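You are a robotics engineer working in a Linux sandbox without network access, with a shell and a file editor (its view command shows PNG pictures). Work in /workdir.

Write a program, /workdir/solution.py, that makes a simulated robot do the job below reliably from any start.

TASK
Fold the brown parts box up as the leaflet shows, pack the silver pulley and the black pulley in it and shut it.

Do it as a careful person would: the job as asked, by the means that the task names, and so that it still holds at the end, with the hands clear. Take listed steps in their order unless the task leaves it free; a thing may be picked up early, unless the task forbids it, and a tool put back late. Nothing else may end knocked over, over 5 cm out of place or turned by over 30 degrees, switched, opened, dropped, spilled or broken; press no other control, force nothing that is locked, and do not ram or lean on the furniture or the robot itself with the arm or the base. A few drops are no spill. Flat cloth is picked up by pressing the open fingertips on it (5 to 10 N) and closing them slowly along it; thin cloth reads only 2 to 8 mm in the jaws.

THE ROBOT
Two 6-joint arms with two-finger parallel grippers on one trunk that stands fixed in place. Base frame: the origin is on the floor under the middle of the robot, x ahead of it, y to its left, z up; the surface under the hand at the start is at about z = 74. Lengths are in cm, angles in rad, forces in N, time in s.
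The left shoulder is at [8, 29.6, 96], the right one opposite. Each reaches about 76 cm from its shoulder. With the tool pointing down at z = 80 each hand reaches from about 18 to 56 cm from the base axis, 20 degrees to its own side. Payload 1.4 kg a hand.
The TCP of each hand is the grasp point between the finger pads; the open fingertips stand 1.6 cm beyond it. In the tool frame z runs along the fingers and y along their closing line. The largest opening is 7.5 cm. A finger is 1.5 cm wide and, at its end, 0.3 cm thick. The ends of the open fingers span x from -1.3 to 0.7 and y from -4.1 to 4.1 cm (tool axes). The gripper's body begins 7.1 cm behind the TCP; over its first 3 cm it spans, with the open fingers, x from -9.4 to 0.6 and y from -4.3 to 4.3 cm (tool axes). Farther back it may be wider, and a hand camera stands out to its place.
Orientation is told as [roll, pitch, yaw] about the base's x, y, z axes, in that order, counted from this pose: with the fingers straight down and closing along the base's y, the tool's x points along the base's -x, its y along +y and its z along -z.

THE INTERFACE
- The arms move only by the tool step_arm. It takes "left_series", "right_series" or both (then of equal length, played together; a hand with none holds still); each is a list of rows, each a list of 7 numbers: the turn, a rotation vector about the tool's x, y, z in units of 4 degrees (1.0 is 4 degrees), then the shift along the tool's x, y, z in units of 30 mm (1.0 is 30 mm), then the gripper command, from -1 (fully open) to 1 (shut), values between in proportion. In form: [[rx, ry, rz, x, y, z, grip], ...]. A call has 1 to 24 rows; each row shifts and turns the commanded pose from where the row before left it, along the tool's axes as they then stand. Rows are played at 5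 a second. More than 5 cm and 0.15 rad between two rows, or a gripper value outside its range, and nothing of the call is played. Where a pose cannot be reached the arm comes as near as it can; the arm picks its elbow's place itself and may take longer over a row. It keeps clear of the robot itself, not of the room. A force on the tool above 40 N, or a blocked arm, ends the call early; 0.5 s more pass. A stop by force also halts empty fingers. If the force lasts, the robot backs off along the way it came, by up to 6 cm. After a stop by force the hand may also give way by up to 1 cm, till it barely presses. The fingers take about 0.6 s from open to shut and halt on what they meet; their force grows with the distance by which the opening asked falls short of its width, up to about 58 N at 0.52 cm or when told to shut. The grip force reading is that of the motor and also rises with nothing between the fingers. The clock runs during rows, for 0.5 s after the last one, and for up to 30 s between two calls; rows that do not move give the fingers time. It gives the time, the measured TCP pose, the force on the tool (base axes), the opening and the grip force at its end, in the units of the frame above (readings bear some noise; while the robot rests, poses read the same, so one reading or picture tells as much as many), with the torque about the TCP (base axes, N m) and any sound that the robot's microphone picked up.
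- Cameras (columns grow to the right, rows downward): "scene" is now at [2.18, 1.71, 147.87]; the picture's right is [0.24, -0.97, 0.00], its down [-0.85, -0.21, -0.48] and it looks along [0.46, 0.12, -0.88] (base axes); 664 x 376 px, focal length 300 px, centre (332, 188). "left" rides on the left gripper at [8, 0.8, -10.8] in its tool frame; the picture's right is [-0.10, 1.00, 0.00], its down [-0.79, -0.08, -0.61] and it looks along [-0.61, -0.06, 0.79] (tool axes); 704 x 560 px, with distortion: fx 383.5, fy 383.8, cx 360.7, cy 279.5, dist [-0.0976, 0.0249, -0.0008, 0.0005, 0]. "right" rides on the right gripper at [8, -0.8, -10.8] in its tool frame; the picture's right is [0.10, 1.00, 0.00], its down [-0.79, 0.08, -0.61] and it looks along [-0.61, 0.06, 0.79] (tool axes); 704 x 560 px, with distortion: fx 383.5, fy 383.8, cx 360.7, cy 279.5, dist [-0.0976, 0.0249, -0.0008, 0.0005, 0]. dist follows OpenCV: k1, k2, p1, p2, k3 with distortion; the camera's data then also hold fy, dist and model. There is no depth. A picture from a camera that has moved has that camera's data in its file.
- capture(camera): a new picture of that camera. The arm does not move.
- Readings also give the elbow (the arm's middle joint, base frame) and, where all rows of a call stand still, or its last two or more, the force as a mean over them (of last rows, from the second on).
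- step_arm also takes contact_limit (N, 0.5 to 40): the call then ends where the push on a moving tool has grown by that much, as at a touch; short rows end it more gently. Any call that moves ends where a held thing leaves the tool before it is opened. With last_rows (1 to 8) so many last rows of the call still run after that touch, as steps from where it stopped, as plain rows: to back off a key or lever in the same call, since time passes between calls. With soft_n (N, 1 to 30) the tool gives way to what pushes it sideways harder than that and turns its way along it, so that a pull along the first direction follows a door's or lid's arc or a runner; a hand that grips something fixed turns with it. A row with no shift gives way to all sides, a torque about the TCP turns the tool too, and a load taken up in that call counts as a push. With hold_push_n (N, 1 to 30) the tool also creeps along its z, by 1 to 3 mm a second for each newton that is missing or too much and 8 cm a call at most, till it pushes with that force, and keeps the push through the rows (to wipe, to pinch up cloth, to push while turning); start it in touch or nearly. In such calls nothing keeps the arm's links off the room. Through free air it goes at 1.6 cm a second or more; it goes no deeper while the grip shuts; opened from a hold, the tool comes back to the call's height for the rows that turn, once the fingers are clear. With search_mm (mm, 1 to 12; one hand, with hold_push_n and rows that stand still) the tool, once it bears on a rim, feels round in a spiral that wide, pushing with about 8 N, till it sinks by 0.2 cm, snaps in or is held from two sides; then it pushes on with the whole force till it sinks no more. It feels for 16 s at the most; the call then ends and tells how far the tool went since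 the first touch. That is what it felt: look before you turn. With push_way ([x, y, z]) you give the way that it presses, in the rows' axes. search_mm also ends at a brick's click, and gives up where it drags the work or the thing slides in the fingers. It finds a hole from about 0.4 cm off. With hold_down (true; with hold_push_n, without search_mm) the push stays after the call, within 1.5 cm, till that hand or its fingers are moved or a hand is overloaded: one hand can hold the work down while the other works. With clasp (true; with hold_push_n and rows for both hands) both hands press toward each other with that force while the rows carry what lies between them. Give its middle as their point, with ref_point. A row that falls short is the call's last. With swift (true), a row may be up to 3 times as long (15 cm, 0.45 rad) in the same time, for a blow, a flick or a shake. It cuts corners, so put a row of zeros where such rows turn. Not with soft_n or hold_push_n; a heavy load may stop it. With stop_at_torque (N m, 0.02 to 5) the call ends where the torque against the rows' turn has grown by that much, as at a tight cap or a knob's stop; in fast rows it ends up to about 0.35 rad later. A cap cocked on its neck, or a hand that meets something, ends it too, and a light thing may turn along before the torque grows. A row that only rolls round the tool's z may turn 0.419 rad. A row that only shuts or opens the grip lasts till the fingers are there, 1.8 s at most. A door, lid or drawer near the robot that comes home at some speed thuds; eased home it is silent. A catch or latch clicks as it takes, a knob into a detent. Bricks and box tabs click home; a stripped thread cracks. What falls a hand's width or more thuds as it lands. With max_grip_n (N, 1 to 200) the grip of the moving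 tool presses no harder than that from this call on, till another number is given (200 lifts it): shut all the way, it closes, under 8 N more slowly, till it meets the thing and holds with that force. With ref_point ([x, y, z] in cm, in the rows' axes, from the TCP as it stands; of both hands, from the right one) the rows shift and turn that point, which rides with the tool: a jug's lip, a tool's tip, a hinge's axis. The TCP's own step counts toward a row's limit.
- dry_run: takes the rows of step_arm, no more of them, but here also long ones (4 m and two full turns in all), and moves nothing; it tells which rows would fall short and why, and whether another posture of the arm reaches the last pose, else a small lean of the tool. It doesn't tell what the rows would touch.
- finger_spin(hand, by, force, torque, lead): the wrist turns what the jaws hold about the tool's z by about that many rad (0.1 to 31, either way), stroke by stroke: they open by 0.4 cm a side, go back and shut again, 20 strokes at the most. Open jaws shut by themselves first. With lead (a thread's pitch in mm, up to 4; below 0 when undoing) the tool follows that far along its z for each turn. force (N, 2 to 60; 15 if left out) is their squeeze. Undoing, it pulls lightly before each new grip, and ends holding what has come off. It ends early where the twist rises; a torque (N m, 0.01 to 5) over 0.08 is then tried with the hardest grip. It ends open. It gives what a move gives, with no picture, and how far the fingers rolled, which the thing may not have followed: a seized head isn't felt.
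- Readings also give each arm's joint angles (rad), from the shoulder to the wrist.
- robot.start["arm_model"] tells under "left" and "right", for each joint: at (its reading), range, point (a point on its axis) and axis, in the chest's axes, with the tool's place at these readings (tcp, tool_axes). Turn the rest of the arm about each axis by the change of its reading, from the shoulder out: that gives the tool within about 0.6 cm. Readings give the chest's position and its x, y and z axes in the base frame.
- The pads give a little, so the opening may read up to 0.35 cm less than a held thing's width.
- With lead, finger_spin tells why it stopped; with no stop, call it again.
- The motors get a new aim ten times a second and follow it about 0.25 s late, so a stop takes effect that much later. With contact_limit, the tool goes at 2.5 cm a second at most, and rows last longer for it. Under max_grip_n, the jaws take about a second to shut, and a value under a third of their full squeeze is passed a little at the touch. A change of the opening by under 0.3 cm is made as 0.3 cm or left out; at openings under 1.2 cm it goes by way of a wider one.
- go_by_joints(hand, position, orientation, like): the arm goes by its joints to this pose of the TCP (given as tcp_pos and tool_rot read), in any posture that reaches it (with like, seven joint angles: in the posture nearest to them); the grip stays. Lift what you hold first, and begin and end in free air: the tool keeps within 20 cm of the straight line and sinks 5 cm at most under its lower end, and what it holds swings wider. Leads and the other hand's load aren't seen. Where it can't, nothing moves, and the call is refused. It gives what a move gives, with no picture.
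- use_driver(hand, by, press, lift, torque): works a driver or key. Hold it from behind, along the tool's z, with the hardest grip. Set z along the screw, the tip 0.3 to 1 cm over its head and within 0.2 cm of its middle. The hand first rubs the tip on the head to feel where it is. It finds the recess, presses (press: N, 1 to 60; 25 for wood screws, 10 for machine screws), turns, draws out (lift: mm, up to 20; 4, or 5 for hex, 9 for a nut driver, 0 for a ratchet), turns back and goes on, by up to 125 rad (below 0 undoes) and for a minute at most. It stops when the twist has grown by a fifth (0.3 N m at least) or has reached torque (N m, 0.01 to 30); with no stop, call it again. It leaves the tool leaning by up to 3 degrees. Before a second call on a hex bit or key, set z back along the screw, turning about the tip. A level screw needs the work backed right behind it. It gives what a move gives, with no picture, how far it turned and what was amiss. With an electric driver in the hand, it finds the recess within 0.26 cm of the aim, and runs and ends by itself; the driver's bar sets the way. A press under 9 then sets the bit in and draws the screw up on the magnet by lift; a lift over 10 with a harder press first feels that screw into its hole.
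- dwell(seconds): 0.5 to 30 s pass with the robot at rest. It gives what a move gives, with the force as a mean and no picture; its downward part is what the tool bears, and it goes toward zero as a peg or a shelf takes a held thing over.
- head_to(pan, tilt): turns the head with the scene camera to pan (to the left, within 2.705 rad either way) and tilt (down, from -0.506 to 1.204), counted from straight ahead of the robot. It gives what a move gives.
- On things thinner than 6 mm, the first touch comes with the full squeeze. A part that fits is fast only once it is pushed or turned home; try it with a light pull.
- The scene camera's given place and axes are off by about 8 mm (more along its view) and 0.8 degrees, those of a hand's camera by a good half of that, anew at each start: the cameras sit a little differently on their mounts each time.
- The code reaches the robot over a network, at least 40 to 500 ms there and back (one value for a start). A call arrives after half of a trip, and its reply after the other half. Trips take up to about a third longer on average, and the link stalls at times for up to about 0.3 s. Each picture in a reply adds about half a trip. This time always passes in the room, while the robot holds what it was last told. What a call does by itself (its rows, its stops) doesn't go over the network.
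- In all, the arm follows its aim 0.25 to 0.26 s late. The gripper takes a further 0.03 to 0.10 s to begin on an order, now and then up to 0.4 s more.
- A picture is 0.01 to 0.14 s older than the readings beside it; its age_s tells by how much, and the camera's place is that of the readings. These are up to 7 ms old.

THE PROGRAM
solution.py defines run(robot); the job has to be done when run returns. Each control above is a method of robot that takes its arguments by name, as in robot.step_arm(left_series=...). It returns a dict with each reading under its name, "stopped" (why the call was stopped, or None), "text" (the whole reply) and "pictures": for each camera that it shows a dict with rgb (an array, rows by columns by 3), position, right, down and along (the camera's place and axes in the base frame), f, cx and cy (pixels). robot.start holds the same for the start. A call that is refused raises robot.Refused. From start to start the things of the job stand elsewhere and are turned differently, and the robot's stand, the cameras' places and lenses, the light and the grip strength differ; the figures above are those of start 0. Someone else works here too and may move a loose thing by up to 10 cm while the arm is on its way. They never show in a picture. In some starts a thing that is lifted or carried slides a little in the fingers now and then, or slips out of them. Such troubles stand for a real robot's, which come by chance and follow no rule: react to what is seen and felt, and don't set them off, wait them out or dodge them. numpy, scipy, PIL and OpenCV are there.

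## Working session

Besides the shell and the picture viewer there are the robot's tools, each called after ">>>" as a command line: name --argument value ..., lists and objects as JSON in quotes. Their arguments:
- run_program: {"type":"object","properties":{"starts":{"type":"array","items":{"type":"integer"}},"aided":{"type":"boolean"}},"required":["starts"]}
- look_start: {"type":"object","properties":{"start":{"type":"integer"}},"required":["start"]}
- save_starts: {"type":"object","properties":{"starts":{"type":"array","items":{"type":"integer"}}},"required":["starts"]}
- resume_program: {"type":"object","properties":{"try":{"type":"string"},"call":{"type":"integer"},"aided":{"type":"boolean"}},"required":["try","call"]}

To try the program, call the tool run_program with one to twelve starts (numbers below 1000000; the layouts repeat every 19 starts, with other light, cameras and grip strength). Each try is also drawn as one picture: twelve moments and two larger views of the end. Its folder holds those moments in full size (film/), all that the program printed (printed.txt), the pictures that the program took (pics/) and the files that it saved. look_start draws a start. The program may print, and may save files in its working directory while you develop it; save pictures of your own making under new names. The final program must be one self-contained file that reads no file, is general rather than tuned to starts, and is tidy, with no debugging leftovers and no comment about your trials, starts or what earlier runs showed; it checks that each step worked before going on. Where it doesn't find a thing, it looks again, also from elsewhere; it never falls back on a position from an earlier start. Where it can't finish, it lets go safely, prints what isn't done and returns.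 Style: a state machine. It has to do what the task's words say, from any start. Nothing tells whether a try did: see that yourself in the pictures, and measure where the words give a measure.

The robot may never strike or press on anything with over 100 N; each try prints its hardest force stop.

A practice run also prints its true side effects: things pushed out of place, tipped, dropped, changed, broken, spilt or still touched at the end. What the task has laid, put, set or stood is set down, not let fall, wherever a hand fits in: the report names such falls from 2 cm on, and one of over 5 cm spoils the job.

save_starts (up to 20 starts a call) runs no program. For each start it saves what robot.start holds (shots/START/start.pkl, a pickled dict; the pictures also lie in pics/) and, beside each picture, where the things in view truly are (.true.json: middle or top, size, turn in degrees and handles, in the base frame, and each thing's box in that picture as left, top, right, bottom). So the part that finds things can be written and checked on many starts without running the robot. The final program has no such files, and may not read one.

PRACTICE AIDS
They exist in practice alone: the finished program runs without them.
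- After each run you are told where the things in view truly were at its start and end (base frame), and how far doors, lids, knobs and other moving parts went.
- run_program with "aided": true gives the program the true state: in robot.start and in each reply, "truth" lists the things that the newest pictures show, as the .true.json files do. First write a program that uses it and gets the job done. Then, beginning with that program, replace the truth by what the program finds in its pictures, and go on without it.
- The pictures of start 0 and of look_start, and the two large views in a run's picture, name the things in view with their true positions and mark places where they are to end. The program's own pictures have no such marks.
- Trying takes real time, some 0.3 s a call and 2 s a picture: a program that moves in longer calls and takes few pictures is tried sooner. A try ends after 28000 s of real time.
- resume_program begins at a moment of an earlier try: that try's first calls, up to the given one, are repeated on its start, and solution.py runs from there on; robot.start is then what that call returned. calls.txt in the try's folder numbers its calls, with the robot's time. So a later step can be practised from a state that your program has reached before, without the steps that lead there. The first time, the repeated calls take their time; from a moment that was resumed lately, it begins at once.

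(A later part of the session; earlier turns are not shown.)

>>> run_program --starts '[79,90,92,81]'

```text
start 79: the program ran to its end; ended at 2578 s after 1097 calls; force stops 0; side effects: none; picture: runs/212_start79/film.png
truly, at the start (base frame, cm): brown parts box middle [46.7, 22.5, 74.1], turned -20.0 degrees; silver pulley middle [47.9, -7.9, 75.3], turned 35.0 degrees; brown parts box inside top [46.8, 22.7, 74.3], turned -20.0 degrees; black pulley middle [49.1, 1.6, 75.3], turned -77.0 degrees; brown parts box left side middle [36.3, 26.4, 74.1], turned to 0.0 degrees (shut 90.0, open 0.0); brown parts box left front ear middle [32.8, 16.8, 74.1], turned to 0.0 degrees (shut 90.0, open 0.0); brown parts box left back ear middle [39.8, 35.8, 74.1], turned to 0.0 degrees (shut 90.0, open 0.0); brown parts box front wall middle [43.2, 13.0, 74.1], turned to -0.0 degrees (shut 90.0, open 0.0); brown parts box back wall middle [50.2, 32.0, 74.1], turned to -0.0 degrees (shut 90.0, open 0.0); brown parts box wall top middle [42.4, 10.9, 74.1], turned to 0.0 degrees (shut 90.0, open 0.0); brown parts box inner wall middle [41.7, 8.8, 74.1], turned to 0.0 degrees (shut 90.0, open 0.0); brown parts box left lid wing middle [44.1, 44.8, 74.1], turned to 0.0 degrees (shut 90.0, open 0.0); brown parts box lid middle [53.6, 41.0, 74.1], turned to 0.0 degrees (shut 90.0, open 0.0); brown parts box right side middle [57.2, 18.7, 74.1], turned to 0.0 degrees (shut 90.0, open 0.0); brown parts box right front ear middle [53.6, 9.1, 74.1], turned to 0.0 degrees (shut 90.0, open 0.0); brown parts box right back ear middle [60.6, 28.1, 74.1], turned to 0.0 degrees (shut 90.0, open 0.0)
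truly, at the end (base frame, cm): brown parts box middle [42.7, 3.1, 74.1], turned 1.0 degrees; brown parts box inside top [42.7, 3.3, 74.3], turned 1.0 degrees; brown parts box left back ear middle [35.7, 10.8, 76.1], turned to 89.3 degrees (shut 90.0, open 0.0); brown parts box back wall middle [42.6, 11.3, 76.1], turned to 86.9 degrees (shut 90.0, open 0.0); brown parts box right back ear middle [49.5, 11.0, 76.0], turned to 89.4 degrees (shut 90.0, open 0.0)
truly, parts that move: brown parts box left side turns from 90 (shut) to 0 (open) degrees: 0 at the start, 0 to 136.8 on the way, 90.7 at the end; brown parts box left front ear turns from 90 (shut) to 0 (open) degrees: 0 at the start, -6.5 to 145.5 on the way, 89.5 at the end; brown parts box left back ear turns from 90 (shut) to 0 (open) degrees: 0 at the start, -6.5 to 150.3 on the way, 89.3 at the end; brown parts box front wall turns from 90 (shut) to 0 (open) degrees: -0 at the start, -0.1 to 90.9 on the way, 89.2 at the end; brown parts box back wall turns from 90 (shut) to 0 (open) degrees: -0 at the start, -0.9 to 90.7 on the way, 86.9 at the end; brown parts box wall top turns from 90 (shut) to 0 (open) degrees: 0 at the start, 0 to 124.7 on the way, 84.9 at the end; brown parts box inner wall turns from 90 (shut) to 0 (open) degrees: 0 at the start, -1.1 to 109.9 on the way, 94 at the end; brown parts box left lid wing turns from 90 (shut) to 0 (open) degrees: 0 at the start, 0 to 157.8 on the way, 92.2 at the end

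start 90: the program ran to its end; ended at 2634 s after 1045 calls; force stops 0; side effects: none; picture: runs/212_start90/film.png
truly, at the start (base frame, cm): brown parts box middle [40.2, 14.4, 74.1], turned 39.0 degrees; silver pulley middle [57.5, -13.5, 75.3], turned 140.0 degrees; brown parts box inside top [40.1, 14.5, 74.3], turned 39.0 degrees; black pulley middle [45.1, -6.3, 75.3], turned -148.0 degrees; brown parts box back wall middle [33.7, 22.2, 74.1], turned to -0.0 degrees (shut 90.0, open 0.0); brown parts box left side middle [31.6, 7.3, 74.1], turned to 0.0 degrees (shut 90.0, open 0.0); brown parts box left back ear middle [25.2, 15.1, 74.1], turned to 0.0 degrees (shut 90.0, open 0.0); brown parts box right side middle [48.8, 21.4, 74.1], turned to 0.0 degrees (shut 90.0, open 0.0); brown parts box front wall middle [46.6, 6.5, 74.1], turned to -0.0 degrees (shut 90.0, open 0.0); brown parts box right back ear middle [42.3, 29.2, 74.1], turned to 0.0 degrees (shut 90.0, open 0.0); brown parts box lid middle [27.6, 29.6, 74.1], turned to -0.0 degrees (shut 90.0, open 0.0); brown parts box wall top middle [48.1, 4.8, 74.1], turned to -0.0 degrees (shut 90.0, open 0.0); brown parts box left front ear middle [38.1, -0.6, 74.1], turned to 0.0 degrees (shut 90.0, open 0.0); brown parts box left lid wing middle [19.6, 23.3, 74.1], turned to 0.0 degrees (shut 90.0, open 0.0); brown parts box inner wall middle [49.5, 3.0, 74.1], turned to 0.0 degrees (shut 90.0, open 0.0); brown parts box right front ear middle [55.2, 13.5, 74.1], turned to 0.0 degrees (shut 90.0, open 0.0)
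truly, at the end (base frame, cm): brown parts box middle [39.2, 1.7, 74.1], turned -3.0 degrees; brown parts box inside top [39.2, 1.9, 74.3], turned -3.0 degrees; brown parts box left back ear middle [32.8, 9.9, 76.0], turned to 89.5 degrees (shut 90.0, open 0.0); brown parts box back wall middle [39.6, 9.9, 76.1], turned to 89.1 degrees (shut 90.0, open 0.0); brown parts box wall top middle [38.7, -6.1, 78.1], turned to 85.0 degrees (shut 90.0, open 0.0); brown parts box right back ear middle [46.6, 9.1, 76.1], turned to 89.4 degrees (shut 90.0, open 0.0)
truly, parts that move: brown parts box back wall turns from 90 (shut) to 0 (open) degrees: -0 at the start, -0.8 to 90.7 on the way, 89.1 at the end; brown parts box left side turns from 90 (shut) to 0 (open) degrees: 0 at the start, 0 to 141 on the way, 90.9 at the end; brown parts box left back ear turns from 90 (shut) to 0 (open) degrees: 0 at the start, -10.8 to 144.4 on the way, 89.5 at the end; brown parts box right side turns from 90 (shut) to 0 (open) degrees: 0 at the start, -0.1 to 159.4 on the way, 89.3 at the end; brown parts box front wall turns from 90 (shut) to 0 (open) degrees: -0 at the start, -0.1 to 90.7 on the way, 89.2 at the end; brown parts box right back ear turns from 90 (shut) to 0 (open) degrees: 0 at the start, -66.5 to 153.5 on the way, 89.4 at the end; brown parts box lid turns from 90 (shut) to 0 (open) degrees: -0 at the start, -2.2 to 93.3 on the way, 93.3 at the end; brown parts box wall top turns from 90 (shut) to 0 (open) degrees: -0 at the start, -0 to 121.7 on the way, 85 at the end

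start 92: the program ran to its end; ended at 2169 s after 909 calls; force stops 1, the hardest at 40 N; side effects: none; picture: runs/212_start92/film.png
truly, at the start (base frame, cm): brown parts box middle [35.3, 11.9, 74.1], turned 6.0 degrees; silver pulley middle [28.3, -24.5, 75.3], turned 57.0 degrees; brown parts box inside top [35.3, 12.1, 74.3], turned 6.0 degrees; black pulley middle [30.3, -12.4, 75.3], turned -161.0 degrees; brown parts box inner wall middle [36.8, -2.7, 74.1], turned to 0.0 degrees (shut 90.0, open 0.0); brown parts box left side middle [24.2, 10.8, 74.1], turned to 0.0 degrees (shut 90.0, open 0.0); brown parts box back wall middle [34.3, 22.0, 74.1], turned to -0.0 degrees (shut 90.0, open 0.0); brown parts box left back ear middle [23.3, 20.8, 74.1], turned to 0.0 degrees (shut 90.0, open 0.0); brown parts box wall top middle [36.6, -0.5, 74.1], turned to 0.0 degrees (shut 90.0, open 0.0); brown parts box front wall middle [36.3, 1.8, 74.1], turned to -0.0 degrees (shut 90.0, open 0.0); brown parts box left front ear middle [25.3, 0.6, 74.1], turned to 0.0 degrees (shut 90.0, open 0.0); brown parts box right side middle [46.4, 13.0, 74.1], turned to 0.0 degrees (shut 90.0, open 0.0); brown parts box right back ear middle [45.3, 23.0, 74.1], turned to 0.0 degrees (shut 90.0, open 0.0); brown parts box lid middle [33.3, 31.5, 74.1], turned to 0.0 degrees (shut 90.0, open 0.0); brown parts box left lid wing middle [23.2, 30.7, 74.1], turned to 0.0 degrees (shut 90.0, open 0.0); brown parts box right front ear middle [47.4, 2.8, 74.1], turned to 0.0 degrees (shut 90.0, open 0.0)
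truly, at the end (base frame, cm): brown parts box middle [31.9, 16.8, 74.1], turned 21.0 degrees; silver pulley middle [28.3, -24.5, 75.3], turned 57.0 degrees; brown parts box inside top [31.8, 17.0, 74.3], turned 21.0 degrees; black pulley middle [39.0, -25.3, 75.3], turned -162.0 degrees; brown parts box right lid wing middle [34.2, 39.1, 75.0], turned to 0.2 degrees (shut 90.0, open 0.0); brown parts box lid middle [24.8, 35.2, 74.9], turned to -2.0 degrees (shut 90.0, open 0.0); brown parts box lid flap middle [21.5, 43.7, 75.5], turned to 0.3 degrees (shut 90.0, open 0.0); brown parts box right back ear middle [35.6, 26.7, 76.2], turned to 88.1 degrees (shut 90.0, open 0.0); brown parts box back wall middle [28.3, 26.3, 74.3], turned to 5.2 degrees (shut 90.0, open 0.0); brown parts box left back ear middle [22.4, 21.6, 76.3], turned to 88.0 degrees (shut 90.0, open 0.0); brown parts box right side middle [40.5, 20.1, 76.1], turned to 87.5 degrees (shut 90.0, open 0.0); brown parts box left side middle [23.2, 13.5, 76.1], turned to 84.2 degrees (shut 90.0, open 0.0); brown parts box right front ear middle [41.1, 12.0, 76.2], turned to 90.0 degrees (shut 90.0, open 0.0); brown parts box inner wall middle [35.3, 7.9, 79.2], turned to 5.1 degrees (shut 90.0, open 0.0); brown parts box left front ear middle [28.2, 7.0, 76.3], turned to 88.8 degrees (shut 90.0, open 0.0); brown parts box wall top middle [35.7, 6.8, 77.3], turned to 71.7 degrees (shut 90.0, open 0.0)
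truly, parts that move: brown parts box inner wall turns from 90 (shut) to 0 (open) degrees: 0 at the start, -0.1 to 16.6 on the way, 5.1 at the end; brown parts box left side turns from 90 (shut) to 0 (open) degrees: 0 at the start, 0 to 141 on the way, 84.2 at the end; brown parts box back wall turns from 90 (shut) to 0 (open) degrees: -0 at the start, -0.7 to 28.4 on the way, 5.2 at the end; brown parts box left back ear turns from 90 (shut) to 0 (open) degrees: 0 at the start, -10.8 to 149.1 on the way, 88 at the end; brown parts box wall top turns from 90 (shut) to 0 (open) degrees: 0 at the start, 0 to 120.6 on the way, 71.7 at the end; brown parts box front wall turns from 90 (shut) to 0 (open) degrees: -0 at the start, -0.1 to 91.6 on the way, 46 at the end; brown parts box left front ear turns from 90 (shut) to 0 (open) degrees: 0 at the start, -10.5 to 149 on the way, 88.8 at the end; brown parts box right side turns from 90 (shut) to 0 (open) degrees: 0 at the start, -0.1 to 161.3 on the way, 87.5 at the end

start 81: the program ran to its end; ended at 2831 s after 1215 calls; force stops 1, the hardest at 40 N; side effects: none; picture: runs/212_start81/film.png
truly, at the start (base frame, cm): brown parts box middle [40.6, 9.6, 74.1], turned -15.0 degrees; silver pulley middle [52.7, -13.5, 75.3], turned 71.0 degrees; brown parts box inside top [40.6, 9.7, 74.3], turned -15.0 degrees; black pulley middle [32.7, -10.7, 75.3], turned -24.0 degrees; brown parts box left side middle [29.9, 12.5, 74.1], turned to 0.0 degrees (shut 90.0, open 0.0); brown parts box left back ear middle [32.6, 22.2, 74.1], turned to 0.0 degrees (shut 90.0, open 0.0); brown parts box left front ear middle [27.2, 2.6, 74.1], turned to 0.0 degrees (shut 90.0, open 0.0); brown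 parts box back wall middle [43.3, 19.3, 74.1], turned to -0.0 degrees (shut 90.0, open 0.0); brown parts box inner wall middle [36.7, -4.6, 74.1], turned to 0.0 degrees (shut 90.0, open 0.0); brown parts box front wall middle [37.9, -0.2, 74.1], turned to -0.0 degrees (shut 90.0, open 0.0); brown parts box wall top middle [37.3, -2.4, 74.1], turned to 0.0 degrees (shut 90.0, open 0.0); brown parts box left lid wing middle [36.1, 31.5, 74.1], turned to 0.0 degrees (shut 90.0, open 0.0); brown parts box lid middle [45.8, 28.6, 74.1], turned to 0.0 degrees (shut 90.0, open 0.0); brown parts box right side middle [51.3, 6.6, 74.1], turned to 0.0 degrees (shut 90.0, open 0.0); brown parts box right back ear middle [54.0, 16.3, 74.1], turned to 0.0 degrees (shut 90.0, open 0.0); brown parts box right front ear middle [48.6, -3.2, 74.1], turned to 0.0 degrees (shut 90.0, open 0.0)
truly, at the end (base frame, cm): brown parts box middle [39.8, 3.5, 74.1], turned -3.0 degrees; brown parts box inside top [39.8, 3.7, 74.3], turned -3.0 degrees; brown parts box left back ear middle [33.3, 11.7, 76.1], turned to 89.3 degrees (shut 90.0, open 0.0); brown parts box back wall middle [40.3, 11.7, 76.1], turned to 87.6 degrees (shut 90.0, open 0.0); brown parts box right back ear middle [47.2, 10.9, 76.1], turned to 89.6 degrees (shut 90.0, open 0.0); brown parts box wall top middle [39.4, -4.3, 78.1], turned to 81.6 degrees (shut 90.0, open 0.0)
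truly, parts that move: brown parts box left side turns from 90 (shut) to 0 (open) degrees: 0 at the start, 0 to 143.9 on the way, 89.4 at the end; brown parts box left back ear turns from 90 (shut) to 0 (open) degrees: 0 at the start, -17.9 to 145.4 on the way, 89.3 at the end; brown parts box left front ear turns from 90 (shut) to 0 (open) degrees: 0 at the start, -17.5 to 149.6 on the way, 89.5 at the end; brown parts box back wall turns from 90 (shut) to 0 (open) degrees: -0 at the start, -0.8 to 90.7 on the way, 87.6 at the end; brown parts box inner wall turns from 90 (shut) to 0 (open) degrees: 0 at the start, -1.2 to 111.6 on the way, 97.3 at the end; brown parts box front wall turns from 90 (shut) to 0 (open) degrees: -0 at the start, -0.1 to 90.7 on the way, 89.3 at the end; brown parts box wall top turns from 90 (shut) to 0 (open) degrees: 0 at the start, 0 to 127.3 on the way, 81.6 at the end; brown parts box left lid wing turns from 90 (shut) to 0 (open) degrees: 0 at the start, 0 to 165.8 on the way, 97.9 at the end
```

```bash
cd /workdir; cp -r s s_bak212; for s in 79 90 92 81; do echo "=== $s"; grep -E "^[0-9]+ s:|setback|pressed lid|not done|packed|DEVERR|stands|rests|degrees|NOTE" runs/212_start$s/log.txt | cut -c1-170 | grep -v "box slid" | head -90; done
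```

```text
=== 79
0 s: survey
6 s: learn the hands
116 s: clear the pulleys away
  setback: the pulley has moved
MARK 55 setback t=126  BNone
126 s: clear the pulleys away
206 s: centre the blank
364 s: raise the sides
   NOTE 187 stopped in row 3 (left hand): the arm was blocked (hand on something outside); the commanded pose is now the measured one (array([0.36, 0.8 , 1.63, 0.41, 1.69
  setback: the move was cut short (stopped in row 3 (left hand): the arm was blocked (hand on something outside); the commanded pose is now the measured one)
MARK 187 setback t=412  BNone
412 s: raise the sides
   NOTE 218 stopped in row 3 (left hand): the arm was blocked (hand on something outside); the commanded pose is now the measured one (array([0.36, 0.8 , 1.63, 0.43, 1.7 
  setback: the move was cut short (stopped in row 3 (left hand): the arm was blocked (hand on something outside); the commanded pose is now the measured one)
MARK 218 setback t=480  BNone
480 s: raise the sides
  right side at 37 degrees
  right side at 73 degrees
  right side at 94 degrees
  left side at 16 degrees
  left side at 35 degrees
  left side at 65 degrees
  left side at 81 degrees
  left side at 81 degrees
  left side at 83 degrees
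955 s: fold the ears
  right front ear at 92 degrees, right side at 83 degrees
  right back ear at 93 degrees, right side at 90 degrees
  left back ear at 93 degrees, left side at 76 degrees
  left front ear at 84 degrees, left side at 85 degrees
1263 s: bend the hem
  wall top at 7 degrees
   NOTE 587 stopped in row 3 (left hand): the arm was blocked (hand on something outside); the commanded pose is now the measured one (array([0.69, 0.83, 1.59, 0.26, 1.42
  setback: the move was cut short (stopped in row 3 (left hand): the arm was blocked (hand on something outside); the commanded pose is now the measured one)
MARK 587 setback t=1401  BNone
1401 s: bend the hem
  wall top at 10 degrees
   NOTE 632 stopped in row 12 (left hand): the held thing left the tool; the commanded pose is now the measured one
  wall top at 23 degrees
  wall top at 44 degrees
  wall top at 70 degrees
1614 s: close the front
  front wall at 10 degrees
  front wall at 23 degrees
   NOTE 730 heard: click, click
1751 s: fold the flap and wings
  flap at 22 degrees
  flap at 50 degrees
  flap at 59 degrees
  right wing at 25 degrees
  right wing at 49 degrees
  right wing at 87 degrees
  left wing at 20 degrees
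  left wing at 50 degrees
  left wing at 91 degrees
2263 s: raise the back wall
  back wall at 29 degrees, lid at -0 degrees
2368 s: pack the pulleys
   NOTE 1010 stopped in row 6 (right hand): the held thing left the tool; the commanded pose is now the measured one
  setback: the pulley is not in the fingers
MARK 1011 setback t=2429  BNone
2429 s: pack the pulleys
2475 s: shut the lid
  the pressed lid stands -0.8 cm over its place
  back wall at 87 degrees, lid at 94 degrees
the pulleys are packed and the box is shut
=== 90
0 s: survey
10 s: learn the hands
119 s: clear the pulleys away
191 s: centre the blank
404 s: raise the sides
  right side at -1 degrees
  right side at 23 degrees
  right side at 46 degrees
  right side at 67 degrees
  right side at 91 degrees
  left side at 15 degrees
  left side at 40 degrees
  left side at 71 degrees
  left side at 84 degrees
  left side at 84 degrees
1037 s: fold the ears
  right front ear at 91 degrees, right side at 83 degrees
  right back ear at 77 degrees, right side at 92 degrees
  left back ear at 87 degrees, left side at 78 degrees
  left front ear at 94 degrees, left side at 86 degrees
1310 s: bend the hem
  wall top at 10 degrees
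   NOTE 563 stopped in row 12 (left hand): the held thing left the tool; the commanded pose is now the measured one
  wall top at 22 degrees
  wall top at 33 degrees
  wall top at 61 degrees
  wall top at 71 degrees
1568 s: close the front
  front wall at 10 degrees
  front wall at 27 degrees
   NOTE 669 stopped in row 3 (right hand): the held thing left the tool; the commanded pose is now the measured one
   NOTE 677 heard: click, click
1723 s: fold the flap and wings
  flap at 24 degrees
  flap at 50 degrees
  flap at 60 degrees
  right wing at 27 degrees
  right wing at 48 degrees
  right wing at 89 degrees
  left wing at 22 degrees
  left wing at 46 degrees
  left wing at 93 degrees
2292 s: raise the back wall
  back wall at 34 degrees, lid at 2 degrees
2404 s: pack the pulleys
2484 s: shut the lid
  the pressed lid stands -0.9 cm over its place
  back wall at 87 degrees, lid at 91 degrees
the pulleys are packed and the box is shut
=== 92
0 s: survey
9 s: learn the hands
124 s: clear the pulleys away
159 s: centre the blank
303 s: raise the sides
  right side at -1 degrees
  right side at 17 degrees
  right side at 40 degrees
  right side at 75 degrees
  right side at 94 degrees
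  left side at 16 degrees
  left side at 40 degrees
  left side at 69 degrees
  left side at 84 degrees
  left side at 85 degrees
944 s: fold the ears
  right front ear at 88 degrees, right side at 91 degrees
  right back ear at 92 degrees, right side at 92 degrees
  left back ear at 92 degrees, left side at 81 degrees
  left front ear at 89 degrees, left side at 83 degrees
1416 s: bend the hem
  wall top at 13 degrees
  wall top at 25 degrees
  wall top at 46 degrees
  wall top at 74 degrees
1611 s: close the front
   NOTE 664 stopped in row 2 (left hand): the force on the tool passed its limit at 40 N (the readings are from after the stop); the commanded pose is now the measured on
  setback: the move was cut short (stopped in row 2 (left hand): the force on the tool passed its limit at 40 N (the readings are from after the stop); the commanded pose
MARK 664 setback t=1654  BNone
1654 s: close the front
  front wall at 7 degrees
  front wall at 10 degrees
  front wall at 22 degrees
  setback: the hem does not go over the ears
MARK 759 setback t=1862  BNone
1862 s: close the front
  setback: the hem does not go over the ears
MARK 790 setback t=1923  BNone
1923 s: close the front
  front wall at 44 degrees
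   NOTE 829 stopped in row 8 (right hand): the held thing left the tool; the commanded pose is now the measured one
  setback: the hem does not go over the ears
MARK 837 setback t=2028  BNone
2028 s: close the front
   NOTE 863 stopped in row 8 (right hand): the held thing left the tool; the commanded pose is now the measured one
  setback: the hem does not go over the ears
MARK 872 setback t=2092  BNone
2092 s: close the front
  setback: the hem does not go over the ears
MARK 905 setback t=2154  BNone
not done: close the front, fold the flap and wings, raise the back wall, pack the pulleys, shut the lid
=== 81
0 s: survey
9 s: learn the hands
117 s: clear the pulleys away
183 s: centre the blank
380 s: raise the sides
  right side at 6 degrees
   NOTE 242 stopped in row 3 (left hand): the arm was blocked (hand on something outside); the commanded pose is now the measured one (array([0.34, 0.76, 1.75, 0.28, 1.67
  setback: the move was cut short (stopped in row 3 (left hand): the arm was blocked (hand on something outside); the commanded pose is now the measured one)
MARK 242 setback t=517  BNone
517 s: raise the sides
   NOTE 262 stopped in row 8 (left hand): the force on the tool passed its limit at 40 N (the readings are from after the stop); the commanded pose is now the measured on
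  setback: the move was cut short (stopped in row 8 (left hand): the force on the tool passed its limit at 40 N (the readings are from after the stop); the commanded pose
MARK 262 setback t=575  BNone
575 s: raise the sides
  right side at 44 degrees
  right side at 73 degrees
  right side at 83 degrees
  right side at 91 degrees
  left side at 15 degrees
  left side at 39 degrees
  left side at 69 degrees
  left side at 84 degrees
  left side at 86 degrees
1050 s: fold the ears
  right front ear at 92 degrees, right side at 83 degrees
  right back ear at 94 degrees, right side at 89 degrees
  left back ear at 87 degrees, left side at 81 degrees
  left front ear at 97 degrees, left side at 85 degrees
1398 s: bend the hem
  wall top at 6 degrees
  wall top at 9 degrees
   NOTE 640 stopped in row 12 (right hand): the held thing left the tool; the commanded pose is now the measured one
  wall top at 20 degrees
   NOTE 654 stopped in row 12 (right hand): the held thing left the tool; the commanded pose is now the measured one
  wall top at 28 degrees
  wall top at 43 degrees
  wall top at 74 degrees
1686 s: close the front
  front wall at 11 degrees
   NOTE 737 stopped in row 12 (left hand): the held thing left the tool; the commanded pose is now the measured one
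  front wall at 26 degrees
  setback: the hem does not go over the ears
MARK 766 setback t=1849  BNone
1849 s: close the front
  setback: the hem does not go over the ears
MARK 798 setback t=1909  BNone
1909 s: close the front
   NOTE 799 stopped in row 2 (right hand): the held thing left the tool; the commanded pose is now the measured one
   NOTE 831 stopped in row 2 (right hand): the held thing left the tool; the commanded pose is now the measured one
   NOTE 834 stopped in row 1 (right hand): the held thing left the tool; the commanded pose is now the measured one
   NOTE 837 stopped in row 2 (right hand): the held thing left the tool; the commanded pose is now the measured one
   NOTE 840 stopped in row 1 (right hand): the held thing left the tool; the commanded pose is now the measured one
   NOTE 843 stopped in row 2 (right hand): the held thing left the tool; the commanded pose is now the measured one
   NOTE 850 heard: click, click
2000 s: fold the flap and wings
  flap at 22 degrees
  flap at 49 degrees
  flap at 61 degrees
  right wing at 30 degrees
  right wing at 46 degrees
  right wing at 61 degrees
  right wing at 92 degrees
  left wing at 23 degrees
  left wing at 52 degrees
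  left wing at 103 degrees
2571 s: raise the back wall
  back wall at 30 degrees, lid at -0 degrees
2659 s: pack the pulleys
2733 s: shut the lid
  the pressed lid stands -0.6 cm over its place
  back wall at 87 degrees, lid at 91 degrees
the pulleys are packed and the box is shut
```

View /workdir/runs/212_start92/film.png

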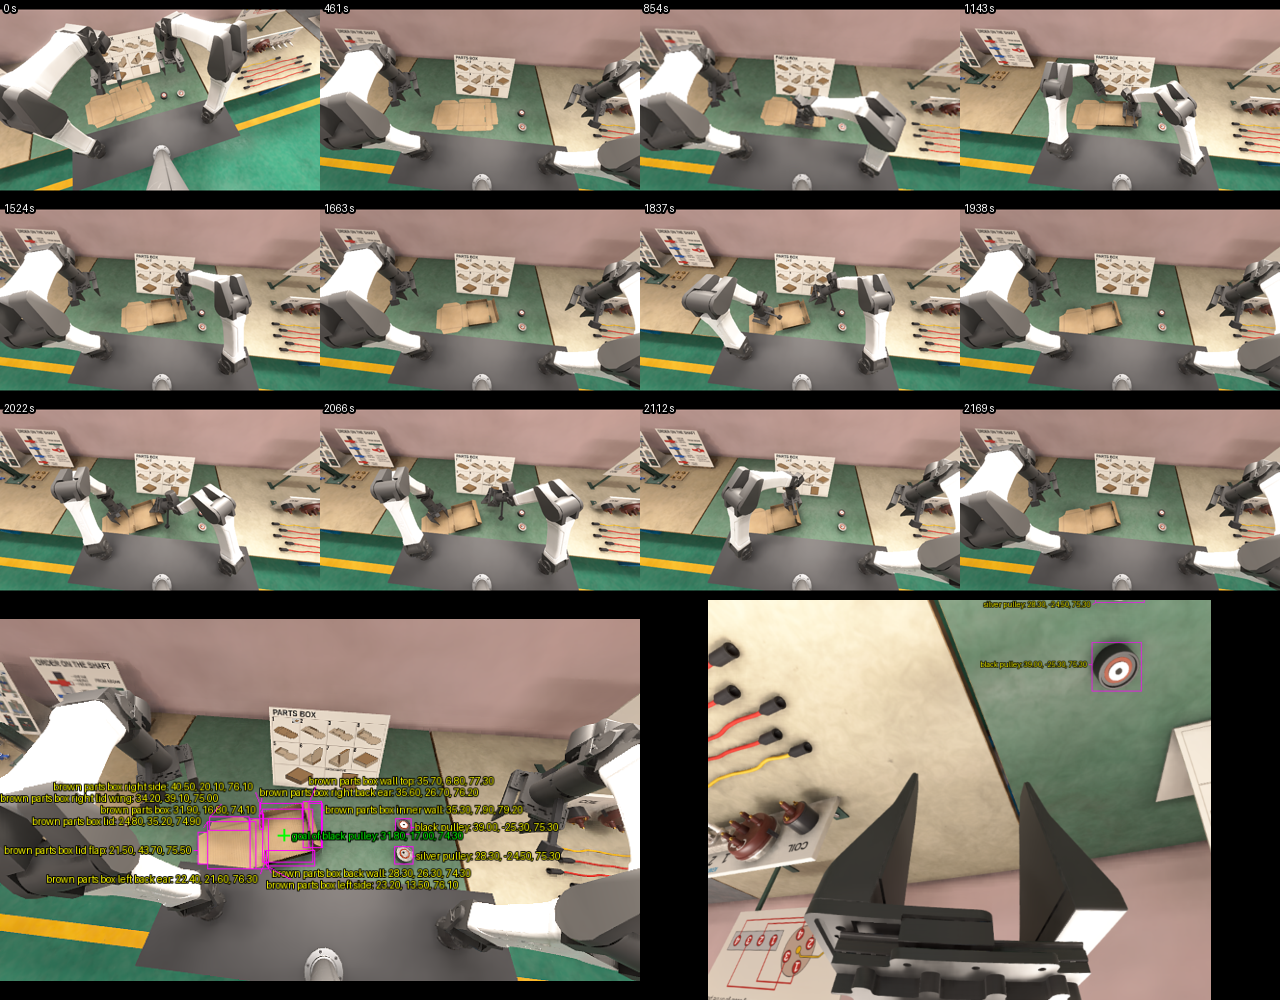

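```bash
cd /workdir; awk '/^1611 s/,0' runs/212_start92/log.txt | cut -c1-150 | sed 's/ BNone//' | head -190
```

```text
1611 s: close the front
644 worth the front wall 0.22 
644 pinch front wall left [-2.   -8.16  0.3 ] -3.0 
655 catch -6.0 6.25 5.72 0.2 
656 catch -5.2 6.25 5.66 2.3 
657 catch -4.4 6.25 5.6 10.4 
658 pry 1 1.05 7.0 21.3  
659 pry 2 0.54 8.1 20.0  
660 pry 4.5 0.39 13.3 21.4  
661 pry 8 0.33 13.8 23.3  
662 pry 11 0.33 13.8 23.0  
   NOTE 664 stopped in row 2 (left hand): the force on the tool passed its limit at 40 N (the readings are from after the stop); the commanded pose is
   LAG 664 left 0.149 [ 4. -3.  2.] [ -2.   8. -29.]
  setback: the move was cut short (stopped in row 2 (left hand): the force on the tool passed its limit at 40 N (the readings are from after the stop)
MARK 664 setback t=1654 
1654 s: close the front
668 worth the front wall 0.22 
  see 671 left None 370/0.41 366/0.44 FW=3 WT=71 IW=1
671 worth the front wall 0.2 
671 pinch front wall left [ 2.   -8.16  0.3 ] -3.0 
680 catch -6.0 6.19 5.64 0.0 
681 catch -5.2 6.19 5.57 3.5 
682 catch -4.4 6.19 5.59 10.2 
683 pry 1 1.05 11.5 22.1  
684 pry 2 0.6 9.3 22.2  
685 pry 4.5 0.41 15.0 23.5  
686 pry 8 0.35 12.3 23.6  
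687 pry 11 0.14 14.4 23.7  
689 pry 14 0.14 13.4 22.3  
690 pry 17.5 0.12 11.8 19.8  
691 pry 21 0.1 11.7 24.5  
692 held front wall 0.9 -4.4 21 
  see 696 left None 238/0.35 393/0.44 FW=7
  front wall at 7 degrees
MARK 696 front wall t=1720 
696 worth the front wall 0.18 
696 pinch front wall left [ 2.   -8.16  0.3 ] -3.0 
705 catch -6.0 6.48 5.99 0.0 
706 catch -5.2 6.48 5.89 4.3 
707 catch -4.4 6.48 5.91 11.7 
708 pry 1 1.42 12.7 25.0  
709 pry 2 0.92 13.3 24.9  
710 pry 4.5 0.81 14.4 24.9  
711 pry 8 0.79 14.5 25.0  
712 pry 11 0.79 13.5 25.0  
714 pry 14 0.69 8.8 22.3  
715 pry 17.5 0.67 7.6 23.7  
716 pry 21 0.62 13.7 25.8  
717 held front wall 0.9 -4.4 21 
  see 721 left None 214/0.49 389/0.37 FW=10
  front wall at 10 degrees
MARK 721 front wall t=1770 
721 worth the front wall 0.16 
721 pinch front wall left [ 2.   -8.16  0.3 ] -3.0 
729 holding 18.63 2.71 0.63 
731 held front wall 4.22 5.8 
  see 734 left None 257/0.35 332/0.47 FW=22
  front wall at 22 degrees
MARK 734 front wall t=1819 
734 worth the front wall 0.21 
734 clamp right 2.5 [-0.98  0.   -0.17] [ 0.  15.   0.3] [-0.5  -0.87  0.  ] 
  see 741 right None 233/0.52 548/0.50
  742 r to [  2.5  -12.65   5.09] err [ 0.14 -0.    0.38] [ 0.2 -0.7 -0.3] w7.5/7.5 g0.2 F [ 0. -1.  0.] 
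  743 r to [  2.5  -11.5    4.12] err [-0.07 -0.07 -0.15] [ 0.  -0.2 -0.2] w7.5/7.5 g0.1 F [-5. -0.  2.] 
  744 r to [ 2.5  -8.67  4.24] err [-0.01  0.01 -0.13] [ 0.  -0.  -0.2] w7.5/7.5 g0.2 F [ 3.  0. -0.] 
  745 r to [ 2.5  -7.4   4.38] err [0.17 1.24 1.  ] [ 3.2 -0.5  0.9] w7.5/7.5 g0.5 F [-3. -1. -0.] 
  746 r to [ 2.5  -6.41  4.07] err [0.29 0.42 0.62] [ 3.4 -1.4  0.5] w7.5/7.5 g0.3 F [-3. -3.  1.] 
  747 r to [ 2.5  -5.52  3.53] err [ 0.44 -0.29 -0.04] [ 2.4 -1.7 -0.3] w7.5/7.5 g0.0 F [-5. -6.  1.] 
  748 r to [ 2.5  -4.77  3.19] err [ 0.47 -0.21 -0.23] [ 1.9 -2.8 -0.1] w7.5/7.5 g0.7 F [ 2. -4.  1.] 
  749 r to [ 2.5  -4.04  3.19] err [ 0.47 -0.83 -0.42] [ 0.5 -3.2 -0.3] w7.5/7.5 g0.0 F [-4. -8.  1.] 
  750 r to [ 2.5  -4.39  4.71] err [ 0.39 -0.5  -0.85] [-1.4 -3.7 -0.7] w7.5/7.5 g0.5 F [ 4. -5.  0.] 
  751 r to [ 2.5  -5.18  5.83] err [-2.66  2.38  0.34] [2.5 0.1 2.9] w7.5/7.5 g0.6 F [ 2. -1. -1.] 
  752 r to [ 2.5  -7.07  4.24] err [-1.33  2.68  0.64] [3.4 1.6 4. ] w4.2/4.0 g15.1 F [ 0.  2. -1.] 
MARK 754 upright t=1855 
  755 r to [ 2.5  -6.8   3.63] err [-1.44  1.97 -0.77] [4.4 3.8 3.3] w4.1/3.6 g14.5 F [-4. -2. -0.] 
  756 r to [ 2.5  -6.78  3.29] err [-1.52  1.87 -0.33] [4.7 4.9 2.7] w4.1/3.3 g14.4 F [-5. -3.  0.] 
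  757 r to [ 2.5  -6.69  2.92] err [-1.38  2.14  1.4 ] [7.4 5.5 1.8] w4.1/3.3 g13.9 F [-6. -6.  6.] 
  758 r to [ 2.5  -6.72  2.3 ] err [-1.37  2.48  2.82] [9.2 6.5 0.9] w4.2/3.2 g15.6 F [-2. -5. 12.] 
  759 r to [ 2.5  -6.92  1.47] err [-1.43  2.57  3.26] [10.   6.9  0.7] w4.2/2.8 g18.1 F [-2. -5. 15.] 
  setback: the hem does not go over the ears
MARK 759 setback t=1862 
1862 s: close the front
764 worth the front wall 0.22 
  see 767 left None 426/0.26 397/0.35 FW=31 WT=89 IW=25
767 worth the front wall 0.21 
767 clamp right 0 [-0.98  0.   -0.17] [ 0.   15.    0.45] [-0.49 -0.85  0.21] 
  see 773 right None 274/-0.00 494/0.51
  774 r to [ -0.   -12.65   5.09] err [-0.08 -0.22  0.3 ] [ 0.1 -0.6  0.2] w7.5/7.5 g0.2 F [ 0.  1. -0.] 
  775 r to [  0.   -11.5    4.12] err [-0.02 -0.09  0.24] [ 0.1 -0.1  0.1] w7.5/7.5 g0.0 F [ 0. -1.  2.] 
  776 r to [ 0.   -8.67  4.24] err [ 0.17 -0.   -0.07] [ 0.1 -0.3 -0.2] w7.5/7.5 g0.0 F [ 1. -1.  1.] 
  777 r to [-0.   -7.4   4.38] err [0.22 1.59 0.88] [ 4.  -1.3  1.1] w7.5/7.5 g0.1 F [ 4. -1. -2.] 
  778 r to [ 0.   -6.41  4.07] err [0.34 0.76 0.59] [ 4.3 -2.   0.8] w7.5/7.5 g0.0 F [-3. -2.  1.] 
  779 r to [ 0.   -5.52  3.53] err [0.49 0.35 0.09] [ 3.6 -2.   0.2] w7.5/7.5 g0.0 F [-4. -5.  0.] 
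  780 r to [ 0.   -4.77  3.19] err [ 0.59 -0.07  0.03] [ 3.  -2.5 -0. ] w7.5/7.5 g0.5 F [-1. -5.  0.] 
  781 r to [ 0.   -4.04  3.19] err [ 0.49 -0.38 -0.1 ] [ 2.3 -3.1 -0.4] w7.5/7.5 g0.3 F [ 0. -5.  1.] 
  782 r to [ 0.   -4.39  4.71] err [-0.22  0.11 -0.74] [ 0.6 -3.   0.2] w7.5/7.5 g0.5 F [-1. -5.  1.] 
  783 r to [-0.   -5.18  5.83] err [-2.21  2.    0.33] [3.  0.1 3.5] w7.5/7.5 g0.1 F [ 1. -1.  1.] 
  784 r to [-0.   -6.8   3.62] err [-0.66  2.65  1.01] [6.6 1.1 3.1] w4.2/3.6 g51.0 F [-3. -2.  1.] 
MARK 786 upright t=1917 
  787 r to [-0.   -6.69  2.93] err [-0.53  2.08  0.7 ] [8.  2.7 0.5] w4.2/3.3 g12.8 F [-7. -7.  6.] 
  788 r to [ 0.   -6.68  2.72] err [-0.51  2.35  1.79] [10.1  3.3 -0.2] w4.2/3.3 g13.0 F [-4. -7.  8.] 
  789 r to [-0.   -6.72  2.3 ] err [-0.51  2.34  2.08] [10.1  3.5 -0.4] w4.2/3.2 g14.3 F [-3. -7. 11.] 
  790 r to [ 0.   -6.8   1.87] err [-0.53  2.33  2.32] [10.1  3.4 -0.5] w4.2/3.0 g16.9 F [ 4. -4. 13.] 
  setback: the hem does not go over the ears
MARK 790 setback t=1923 
1923 s: close the front
795 worth the front wall 0.22 
  see 798 left None 370/0.47 308/0.41 FW=19 WT=86 IW=-0
798 worth the front wall 0.16 
798 pinch front wall left [ 2.   -8.16  0.3 ] -3.0 
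806 holding 26.97 1.56 1.24 
808 held front wall 3.57 4.5 
  see 811 left None 249/0.46 443/0.44 FW=44
  front wall at 44 degrees
MARK 811 front wall t=1984 
811 worth the front wall 0.19 
811 clamp right 2.5 [-0.87  0.   -0.5 ] [ 0.   15.    0.58] [-0.79 -0.46  0.41] 
  see 818 right None 118/-0.34 463/0.51
  819 r to [  2.5  -12.74   5.16] err [-0.13 -0.15  0.07] [-0.1  0.1 -0.1] w7.5/7.5 g0.1 F [ 0. -1.  1.] 
  820 r to [  2.5  -11.59   4.19] err [-0.08 -0.11 -0.18] [-0.2  0.2 -0.1] w7.5/7.5 g0.0 F [-2. -1.  3.] 
  821 r to [ 2.5  -8.76  4.31] err [ 0.18 -0.1   0.16] [-0.4 -0.3 -0.5] w7.5/7.5 g0.1 F [ 1. -1. -0.] 
  822 r to [ 2.5  -7.47  4.47] err [0.65 1.32 1.4 ] [ 3.3 -2.1  1. ] w7.5/7.5 g0.8 F [-1. -3. -3.] 
  823 r to [ 2.5  -6.45  4.18] err [0.61 1.   1.07] [ 4.3 -3.2  1.2] w7.5/7.5 g0.8 F [-3. -3.  1.] 
  824 r to [ 2.5  -5.53  3.65] err [0.72 0.63 0.59] [ 3.8 -3.3  0.2] w7.5/7.5 g1.0 F [-3. -4.  1.] 
  825 r to [ 2.5  -4.77  3.31] err [0.68 0.09 0.44] [ 3.  -3.6 -0.1] w7.5/7.5 g1.0 F [ 0. -3.  2.] 
  826 r to [ 2.5  -4.04  3.31] err [ 0.61 -0.61 -0.05] [ 1.4 -3.3 -0.4] w7.5/7.5 g1.9 F [-2. -8.  2.] 
  827 r to [ 2.5  -4.43  4.82] err [ 0.48 -0.48 -0.35] [-1.1 -4.1 -0.6] w7.5/7.5 g2.0 F [ 4. -5. -0.] 
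   NOTE 829 stopped in row 8 (right hand): the held thing left the tool; the commanded pose is now the measured one
  829 r to [ 2.5  -7.13  4.28] err [-1.74  1.87 -0.43] [2.4 1.3 3.6] w4.0/4.0 g48.4 F [ 1.  0. -1.] 
MARK 833 upright t=2022 
  834 r to [ 2.5  -6.83  3.52] err [-1.87  1.21 -1.71] [3.2 5.1 3.5] w4.0/3.4 g10.8 F [-4. -4.  0.] 
  835 r to [ 2.5  -6.76  3.25] err [-1.77  1.21 -0.52] [3.8 6.4 2.6] w4.0/3.3 g12.1 F [-9. -8.  5.] 
  836 r to [ 2.5  -6.69  2.91] err [-1.71  1.47  1.3 ] [6.5 7.2 1.5] w4.1/3.3 g15.4 F [ -8. -10.  11.] 
  837 r to [ 2.5  -6.74  2.28] err [-1.68  1.14  1.35] [5.2 7.7 1. ] w4.3/3.1 g17.4 F [-7. -9. 12.] 
  setback: the hem does not go over the ears
MARK 837 setback t=2028 
2028 s: close the front
842 worth the front wall 0.22 
  see 845 left None 430/0.51 392/0.49 FW=50 WT=78 IW=-2
845 worth the front wall 0.19 
845 clamp right 2.5 [-0.87  0.   -0.5 ] [ 0.   15.    0.58] [-0.79 -0.46  0.41] 
  see 852 right None 154/0.17 427/0.61
  853 r to [  2.5  -12.74   5.16] err [-0.11 -0.11  0.02] [-0.2  0.   0. ] w7.5/7.5 g0.0 F [-1.  0.  1.] 
  854 r to [  2.5  -11.59   4.19] err [-0.01 -0.05  0.03] [0.1 0.  0.1] w7.5/7.5 g0.0 F [-3. -1.  2.] 
  855 r to [ 2.5  -8.76  4.31] err [ 0.17 -0.2   0.06] [ 0.  -0.4 -0.2] w7.5/7.5 g0.2 F [-0. -1.  1.] 
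  856 r to [ 2.5  -7.47  4.47] err [0.71 1.56 1.84] [ 3.8 -2.6  1.6] w7.5/7.5 g0.2 F [ 1. -1. -2.] 
  857 r to [ 2.5  -6.45  4.18] err [0.45 1.28 1.15] [ 5.2 -3.1  1.6] w7.5/7.5 g0.2 F [-3. -2.  0.] 
  858 r to [ 2.5  -5.53  3.65] err [0.56 1.05 0.7 ] [ 4.6 -3.   0.8] w7.5/7.5 g1.0 F [-3. -5.  3.] 
  859 r to [ 2.5  -4.77  3.31] err [0.57 0.52 0.31] [ 3.7 -2.6  0.4] w7.5/7.5 g1.4 F [-3. -5.  2.] 
  860 r to [ 2.5  -4.04  3.31] err [ 0.52 -0.05  0.22] [ 2.5 -2.6  0.2] w7.5/7.5 g1.2 F [ 0. -4.  1.] 
  861 r to [ 2.5  -4.43  4.82] err [ 0.05  0.1  -0.21] [ 1.  -2.7  0.8] w7.5/7.5 g2.2 F [ 6. -2. -1.] 
   NOTE 863 stopped in row 8 (right hand): the held thing left the tool; the commanded pose is now the measured one
  863 r to [ 2.5  -7.15  4.31] err [-1.93  2.23 -0.36] [3.5 3.6 5.2] w4.0/4.0 g49.1 F [-0. -1. -0.] 
MARK 867 upright t=2085 
  868 r to [ 2.5  -6.85  3.67] err [-1.96  1.89 -1.34] [4.2 5.4 4.1] w4.0/3.6 g11.8 F [-3. -1. -0.] 
  869 r to [ 2.5  -6.81  3.36] err [-1.87  1.78 -0.97] [4.  5.9 2.9] w4.0/3.3 g11.4 F [-8. -3.  1.] 
  870 r to [ 2.5  -6.7   3.01] err [-1.72  1.89  0.68] [6.4 6.8 1.8] w4.1/3.3 g13.6 F [-9. -7.  7.] 
  871 r to [ 2.5  -6.73  2.38] err [-1.68  1.98  1.68] [7.7 7.3 1.2] w4.2/3.2 g18.6 F [-5. -7. 13.] 
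  872 r to [ 2.5  -6.92  1.58] err [-1.72  1.59  1.02] [6.5 7.6 1.2] w4.5/2.8 g18.4 F [-6. -8. 10.] 
  setback: the hem does not go over the ears
MARK 872 setback t=2092 
2092 s: close the front
877 worth the front wall 0.22 
  see 880 left None 397/0.44 380/0.50 FW=48 WT=76 IW=0
880 worth the front wall 0.19 
880 clamp right 2.5 [-0.94  0.   -0.34] [ 0.   15.    0.58] [-0.79 -0.46  0.41] 
  see 887 right None 141/-0.06 442/0.61
  888 r to [  2.5  -12.69   5.12] err [-0.19 -0.04  0.2 ] [ 0.   0.4 -0.1] w7.5/7.5 g0.0 F [-1. -0.  0.] 
  889 r to [  2.5  -11.55   4.16] err [ 0.03 -0.04 -0.05] [-0.   0.2 -0.1] w7.5/7.5 g0.1 F [-3. -0.  0.] 
  890 r to [ 2.5  -8.71  4.27] err [ 0.19 -0.19  0.03] [-0.2  0.1 -0.4] w7.5/7.5 g0.0 F [-2. -1.  1.] 
  891 r to [ 2.5  -7.44  4.42] err [0.48 1.82 1.58] [ 4.1 -1.8  1.9] w7.5/7.5 g0.1 F [-2. -2. -0.] 
  892 r to [ 2.5  -6.43  4.12] err [0.58 1.17 0.98] [ 5.  -2.9  1.4] w7.5/7.5 g0.1 F [-3. -2.  0.] 
  893 r to [ 2.5  -5.52  3.59] err [0.59 0.86 0.55] [ 4.7 -2.4  0.8] w7.5/7.5 g0.7 F [-2. -3.  0.] 
  894 r to [ 2.5  -4.77  3.25] err [0.55 0.58 0.19] [ 4.  -2.8  0.5] w7.5/7.5 g1.0 F [-4. -5.  0.] 
  895 r to [ 2.5  -4.04  3.25] err [0.37 0.16 0.15] [ 3.5 -2.2  0.3] w7.5/7.5 g1.2 F [-1. -4.  1.] 
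  896 r to [ 2.5  -4.41  4.77] err [ 0.14  0.35 -0.25] [ 1.3 -2.9  1.2] w7.5/7.5 g0.9 F [ 6. -2.  0.] 
  897 r to [ 2.5  -5.22  5.87] err [-2.49  1.61  0.01] [2.9 0.2 4.1] w7.5/7.5 g0.1 F [ 1.  1. -0.] 
  898 r to [ 2.5  -7.11  4.28] err [-1.51  2.54  0.47] [3.5 1.4 5.8] w4.3/4.0 g30.1 F [-1.  3.  1.] 
MARK 900 upright t=2148 
  901 r to [ 2.5  -6.81  3.58] err [-1.55  2.26 -0.87] [5.  3.3 4.6] w4.3/3.5 g15.6 F [-4. -1.  0.] 
  902 r to [ 2.5  -6.78  3.28] err [-1.47  2.28 -0.36] [4.8 4.  3.9] w4.3/3.3 g14.5 F [ 0.  1. -0.] 
  903 r to [ 2.5  -6.69  2.93] err [-1.39  2.05 -0.05] [5.4 4.8 2.7] w4.3/3.3 g15.6 F [-7. -4.  2.] 
  904 r to [ 2.5  -6.73  2.3 ] err [-1.4   2.23  1.2 ] [6.7 5.7 1.8] w4.3/3.2 g15.4 F [-5. -3.  7.] 
  905 r to [ 2.5  -6.92  1.53] err [-1.4   2.29  1.56] [6.8 5.9 1.7] w4.3/2.8 g17.0 F [-5. -5.  9.] 
  setback: the hem does not go over the ears
MARK 905 setback t=2154 
not done: close the front, fold the flap and wings, raise the back wall, pack the pulleys, shut the lid
```

```bash
cd /workdir; grep -n "def " s/h_fold.py; awk '/def plan_lock|def front_way/,0' s/h_fold.py; awk '/^class Roller|^class Front|^class Hem/,/^class [A-Z][a-z]*er_/' s/e_ways.py | head -80
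```

```text
3:    def report(self, *names): print('  ' + ', '.join(f'{name} at {self.angles[name]:.0f} degrees' for name in names))
5:    def pinch_at(self, name):
10:        def penalty(hand, along, _, pitch):
20:    def hover(self, hand, way, height=10, close_look=True):
27:    def inspect(self, name):
35:    def reach_out(self, name):
41:    def land(self, pinch, name, roll, wide, press):
49:    def leave_pinch(self, pinch, name, roll, width, press, also=()):
55:    def bite(self, name):
79:    def feel_edge(self, pinch, span, narrow):
100:    def prying(self, pinch, roll, width, jaws, press, draw):
107:    def pry(self, pinch, width):
128:    def lift(self, name, angle):
149:    def bend(self, name, angle):
172:    def crease(self, name, goal, most):
190:    def fold_ear(self, name, goal=150):
228:    def hem(self): return self.angles['wall top'] + self.angles['inner wall']
230:    def plan_lock(self):
239:    def raise_front(self, clamp):
251:    def roll_hem(self, clamp):
267:    def press_hem(self, clamp, clicks):
276:    def lock(self):
    def plan_lock(self):
        """A clamp for the front wall, and how the other hand holds the box down."""
        clamps = [Clamp(hand, yaw, pitch, x) for hand in SIGN for yaw in (0, 180) for pitch in (-30, -20, -10, 0, 12, 24) for x in (-5, -2.5, 0, 2.5, 5)]
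        pressing = self.worth(self.rate([(c.hand, [c.way(90, lean, 1, back=-4) for lean in (0, -22)], 0.0) for c in clamps])[0], 0.0)
        options = [(c.hand, [c.before(5), c.way(90, 50, 5), c.way(90, 0, 1)], max(0, COMFORT - worth) + 0.002 * abs(c.x)) for c, worth in zip(clamps, pressing)]
        holds = self.holds([(0, y) for y in (0, 3.5, 11, 15)])
        worth, choice = self.best_pair(options, holds, (), Shape(self.angles).rims())
        return worth, choice and (clamps[choice[0]], holds[choice[1]][1][1])

    def raise_front(self, clamp):
        hand = clamp.hand
        self.hover(hand, clamp.before(5))
        self.steer(hand, [clamp.before(1.5, 4)], max_grip_n=200)
        self.steer(hand, [clamp.before(0, 3)])
        self.move(hand, [clamp.way(25, 50, OPEN, rows=5, height=3.1)])
        for stage in np.array_split(np.linspace(35, 100, 15), 5):
            self.steer(hand, [clamp.way(a, max(0, 80 - a), OPEN, heading(a + 90) * min(4, (a - 25) / 5), height=3) for a in stage])
        for leans in ((8, 16, 24), (32, 40, 45)):
            self.steer(hand, [clamp.way(100, lean, OPEN, Y * (6.5 + lean / 16) - Z * 2, 2, height=3) for lean in leans], axes=(1, 0.3, 1))
        self.steer(hand, [clamp.on_hem(max(58, self.hem() - 25), Y * 9 - Z, 8)], axes=(1, 0.3, 1))

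    def roll_hem(self, clamp):
        """Close the jaws on the front wall and the hem. Its tabs drag on the floor, so the fingers push at its very edge."""
        hand, arm, hem = clamp.hand, self.arms[clamp.hand], self.hem()
        for stage in np.array_split(np.linspace(min(hem, 120), 146, 15), 5):
            self.steer(hand, [clamp.on_hem(a, Y * np.interp(a, (90, 130), (8, 5)) - Z * 3) for a in stage], axes=(1, 0.3, 0.6), max_grip_n=15)
            if arm.opening > arm.width + 1.2:
                raise Setback('the hem does not go over the ears')
        self.move(hand, [clamp.way(90, -3, 3.3, Y * 3 - Z * 6, rows, height=0.2) for rows in (4, 2)], max_grip_n=200)
        for lean, width in ((-3, 2.4), (-3, 1.4), (0, 1), (8, 1), (16, 1)):
            self.move(hand, [clamp.shut(lean, Y * 2 - Z * 5, 0.2, width)])
            if arm.opening < 1:
                break
        else:
            raise Setback('the inner wall does not come up to the ears')
        self.move(hand, [clamp.way(90, 0, arm.opening + 0.6, Y * 2, 4, height=height) for height in (0.4, 2.1)])

    def press_hem(self, clamp, clicks):
        """Lean the squeezing jaws inward, so that the inner finger draws the hem down, till that many clicks have been heard."""
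        for lean, squeeze, press in ((-18, 26, 20), (-22, 34, 25), (-22, 46, 28)):
            if self.rig.clicks >= clicks:
                break
            self.move(clamp.hand, [clamp.shut(0, Y * 2 - Z * press / 2)], max_grip_n=10)
            self.move(clamp.hand, [clamp.shut(0, Y * 2 - Z * press / 2), clamp.shut(lean / 2, Y * 2 - Z * press), clamp.shut(lean, Y * 2 - Z * press)], max_grip_n=squeeze)
        return self.rig.clicks >= clicks

    def lock(self):
        """Stand the front wall up and roll the hem down over the ears, while the other hand holds the box; then press the tabs home."""
        clamp, hold = self.choose(self.plan_lock, 'the front wall', 0.08)
        hand, holder, arm, clicks = clamp.hand, OTHER[clamp.hand], self.arms[clamp.hand], self.rig.clicks
        self.note('clamp', hand, clamp.x, clamp.R[:, 0], hold.tip, hold.R[:, 0])
        self.rig.park(hand)
        self.hold_down(holder, hold, 27)
        self.raise_front(clamp)
        self.mark('upright')
        self.roll_hem(clamp)
        self.let_go(holder)
        self.rig.park(holder)
        self.mark('clamped')
        locked = self.press_hem(clamp, clicks + 2)
        self.move(hand, [clamp.shut(-10, -Z * 5)._replace(width=arm.opening + 2)], max_grip_n=200)
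        self.move(hand, [clamp.way(90, 0, arm.opening + 0.5, rows=3), clamp.way(90, 0, arm.opening + 1, back=7)])
        self.angles.update(dict.fromkeys(('front wall', 'wall top', 'inner wall', 'left front ear', 'right front ear', 'left side', 'right side'), 90))
        if not locked:
            self.angles.update({'front wall': 60, 'wall top': 55, 'inner wall': 65})
            raise Setback('the tabs have not clicked home')
        self.sense(hand)
```

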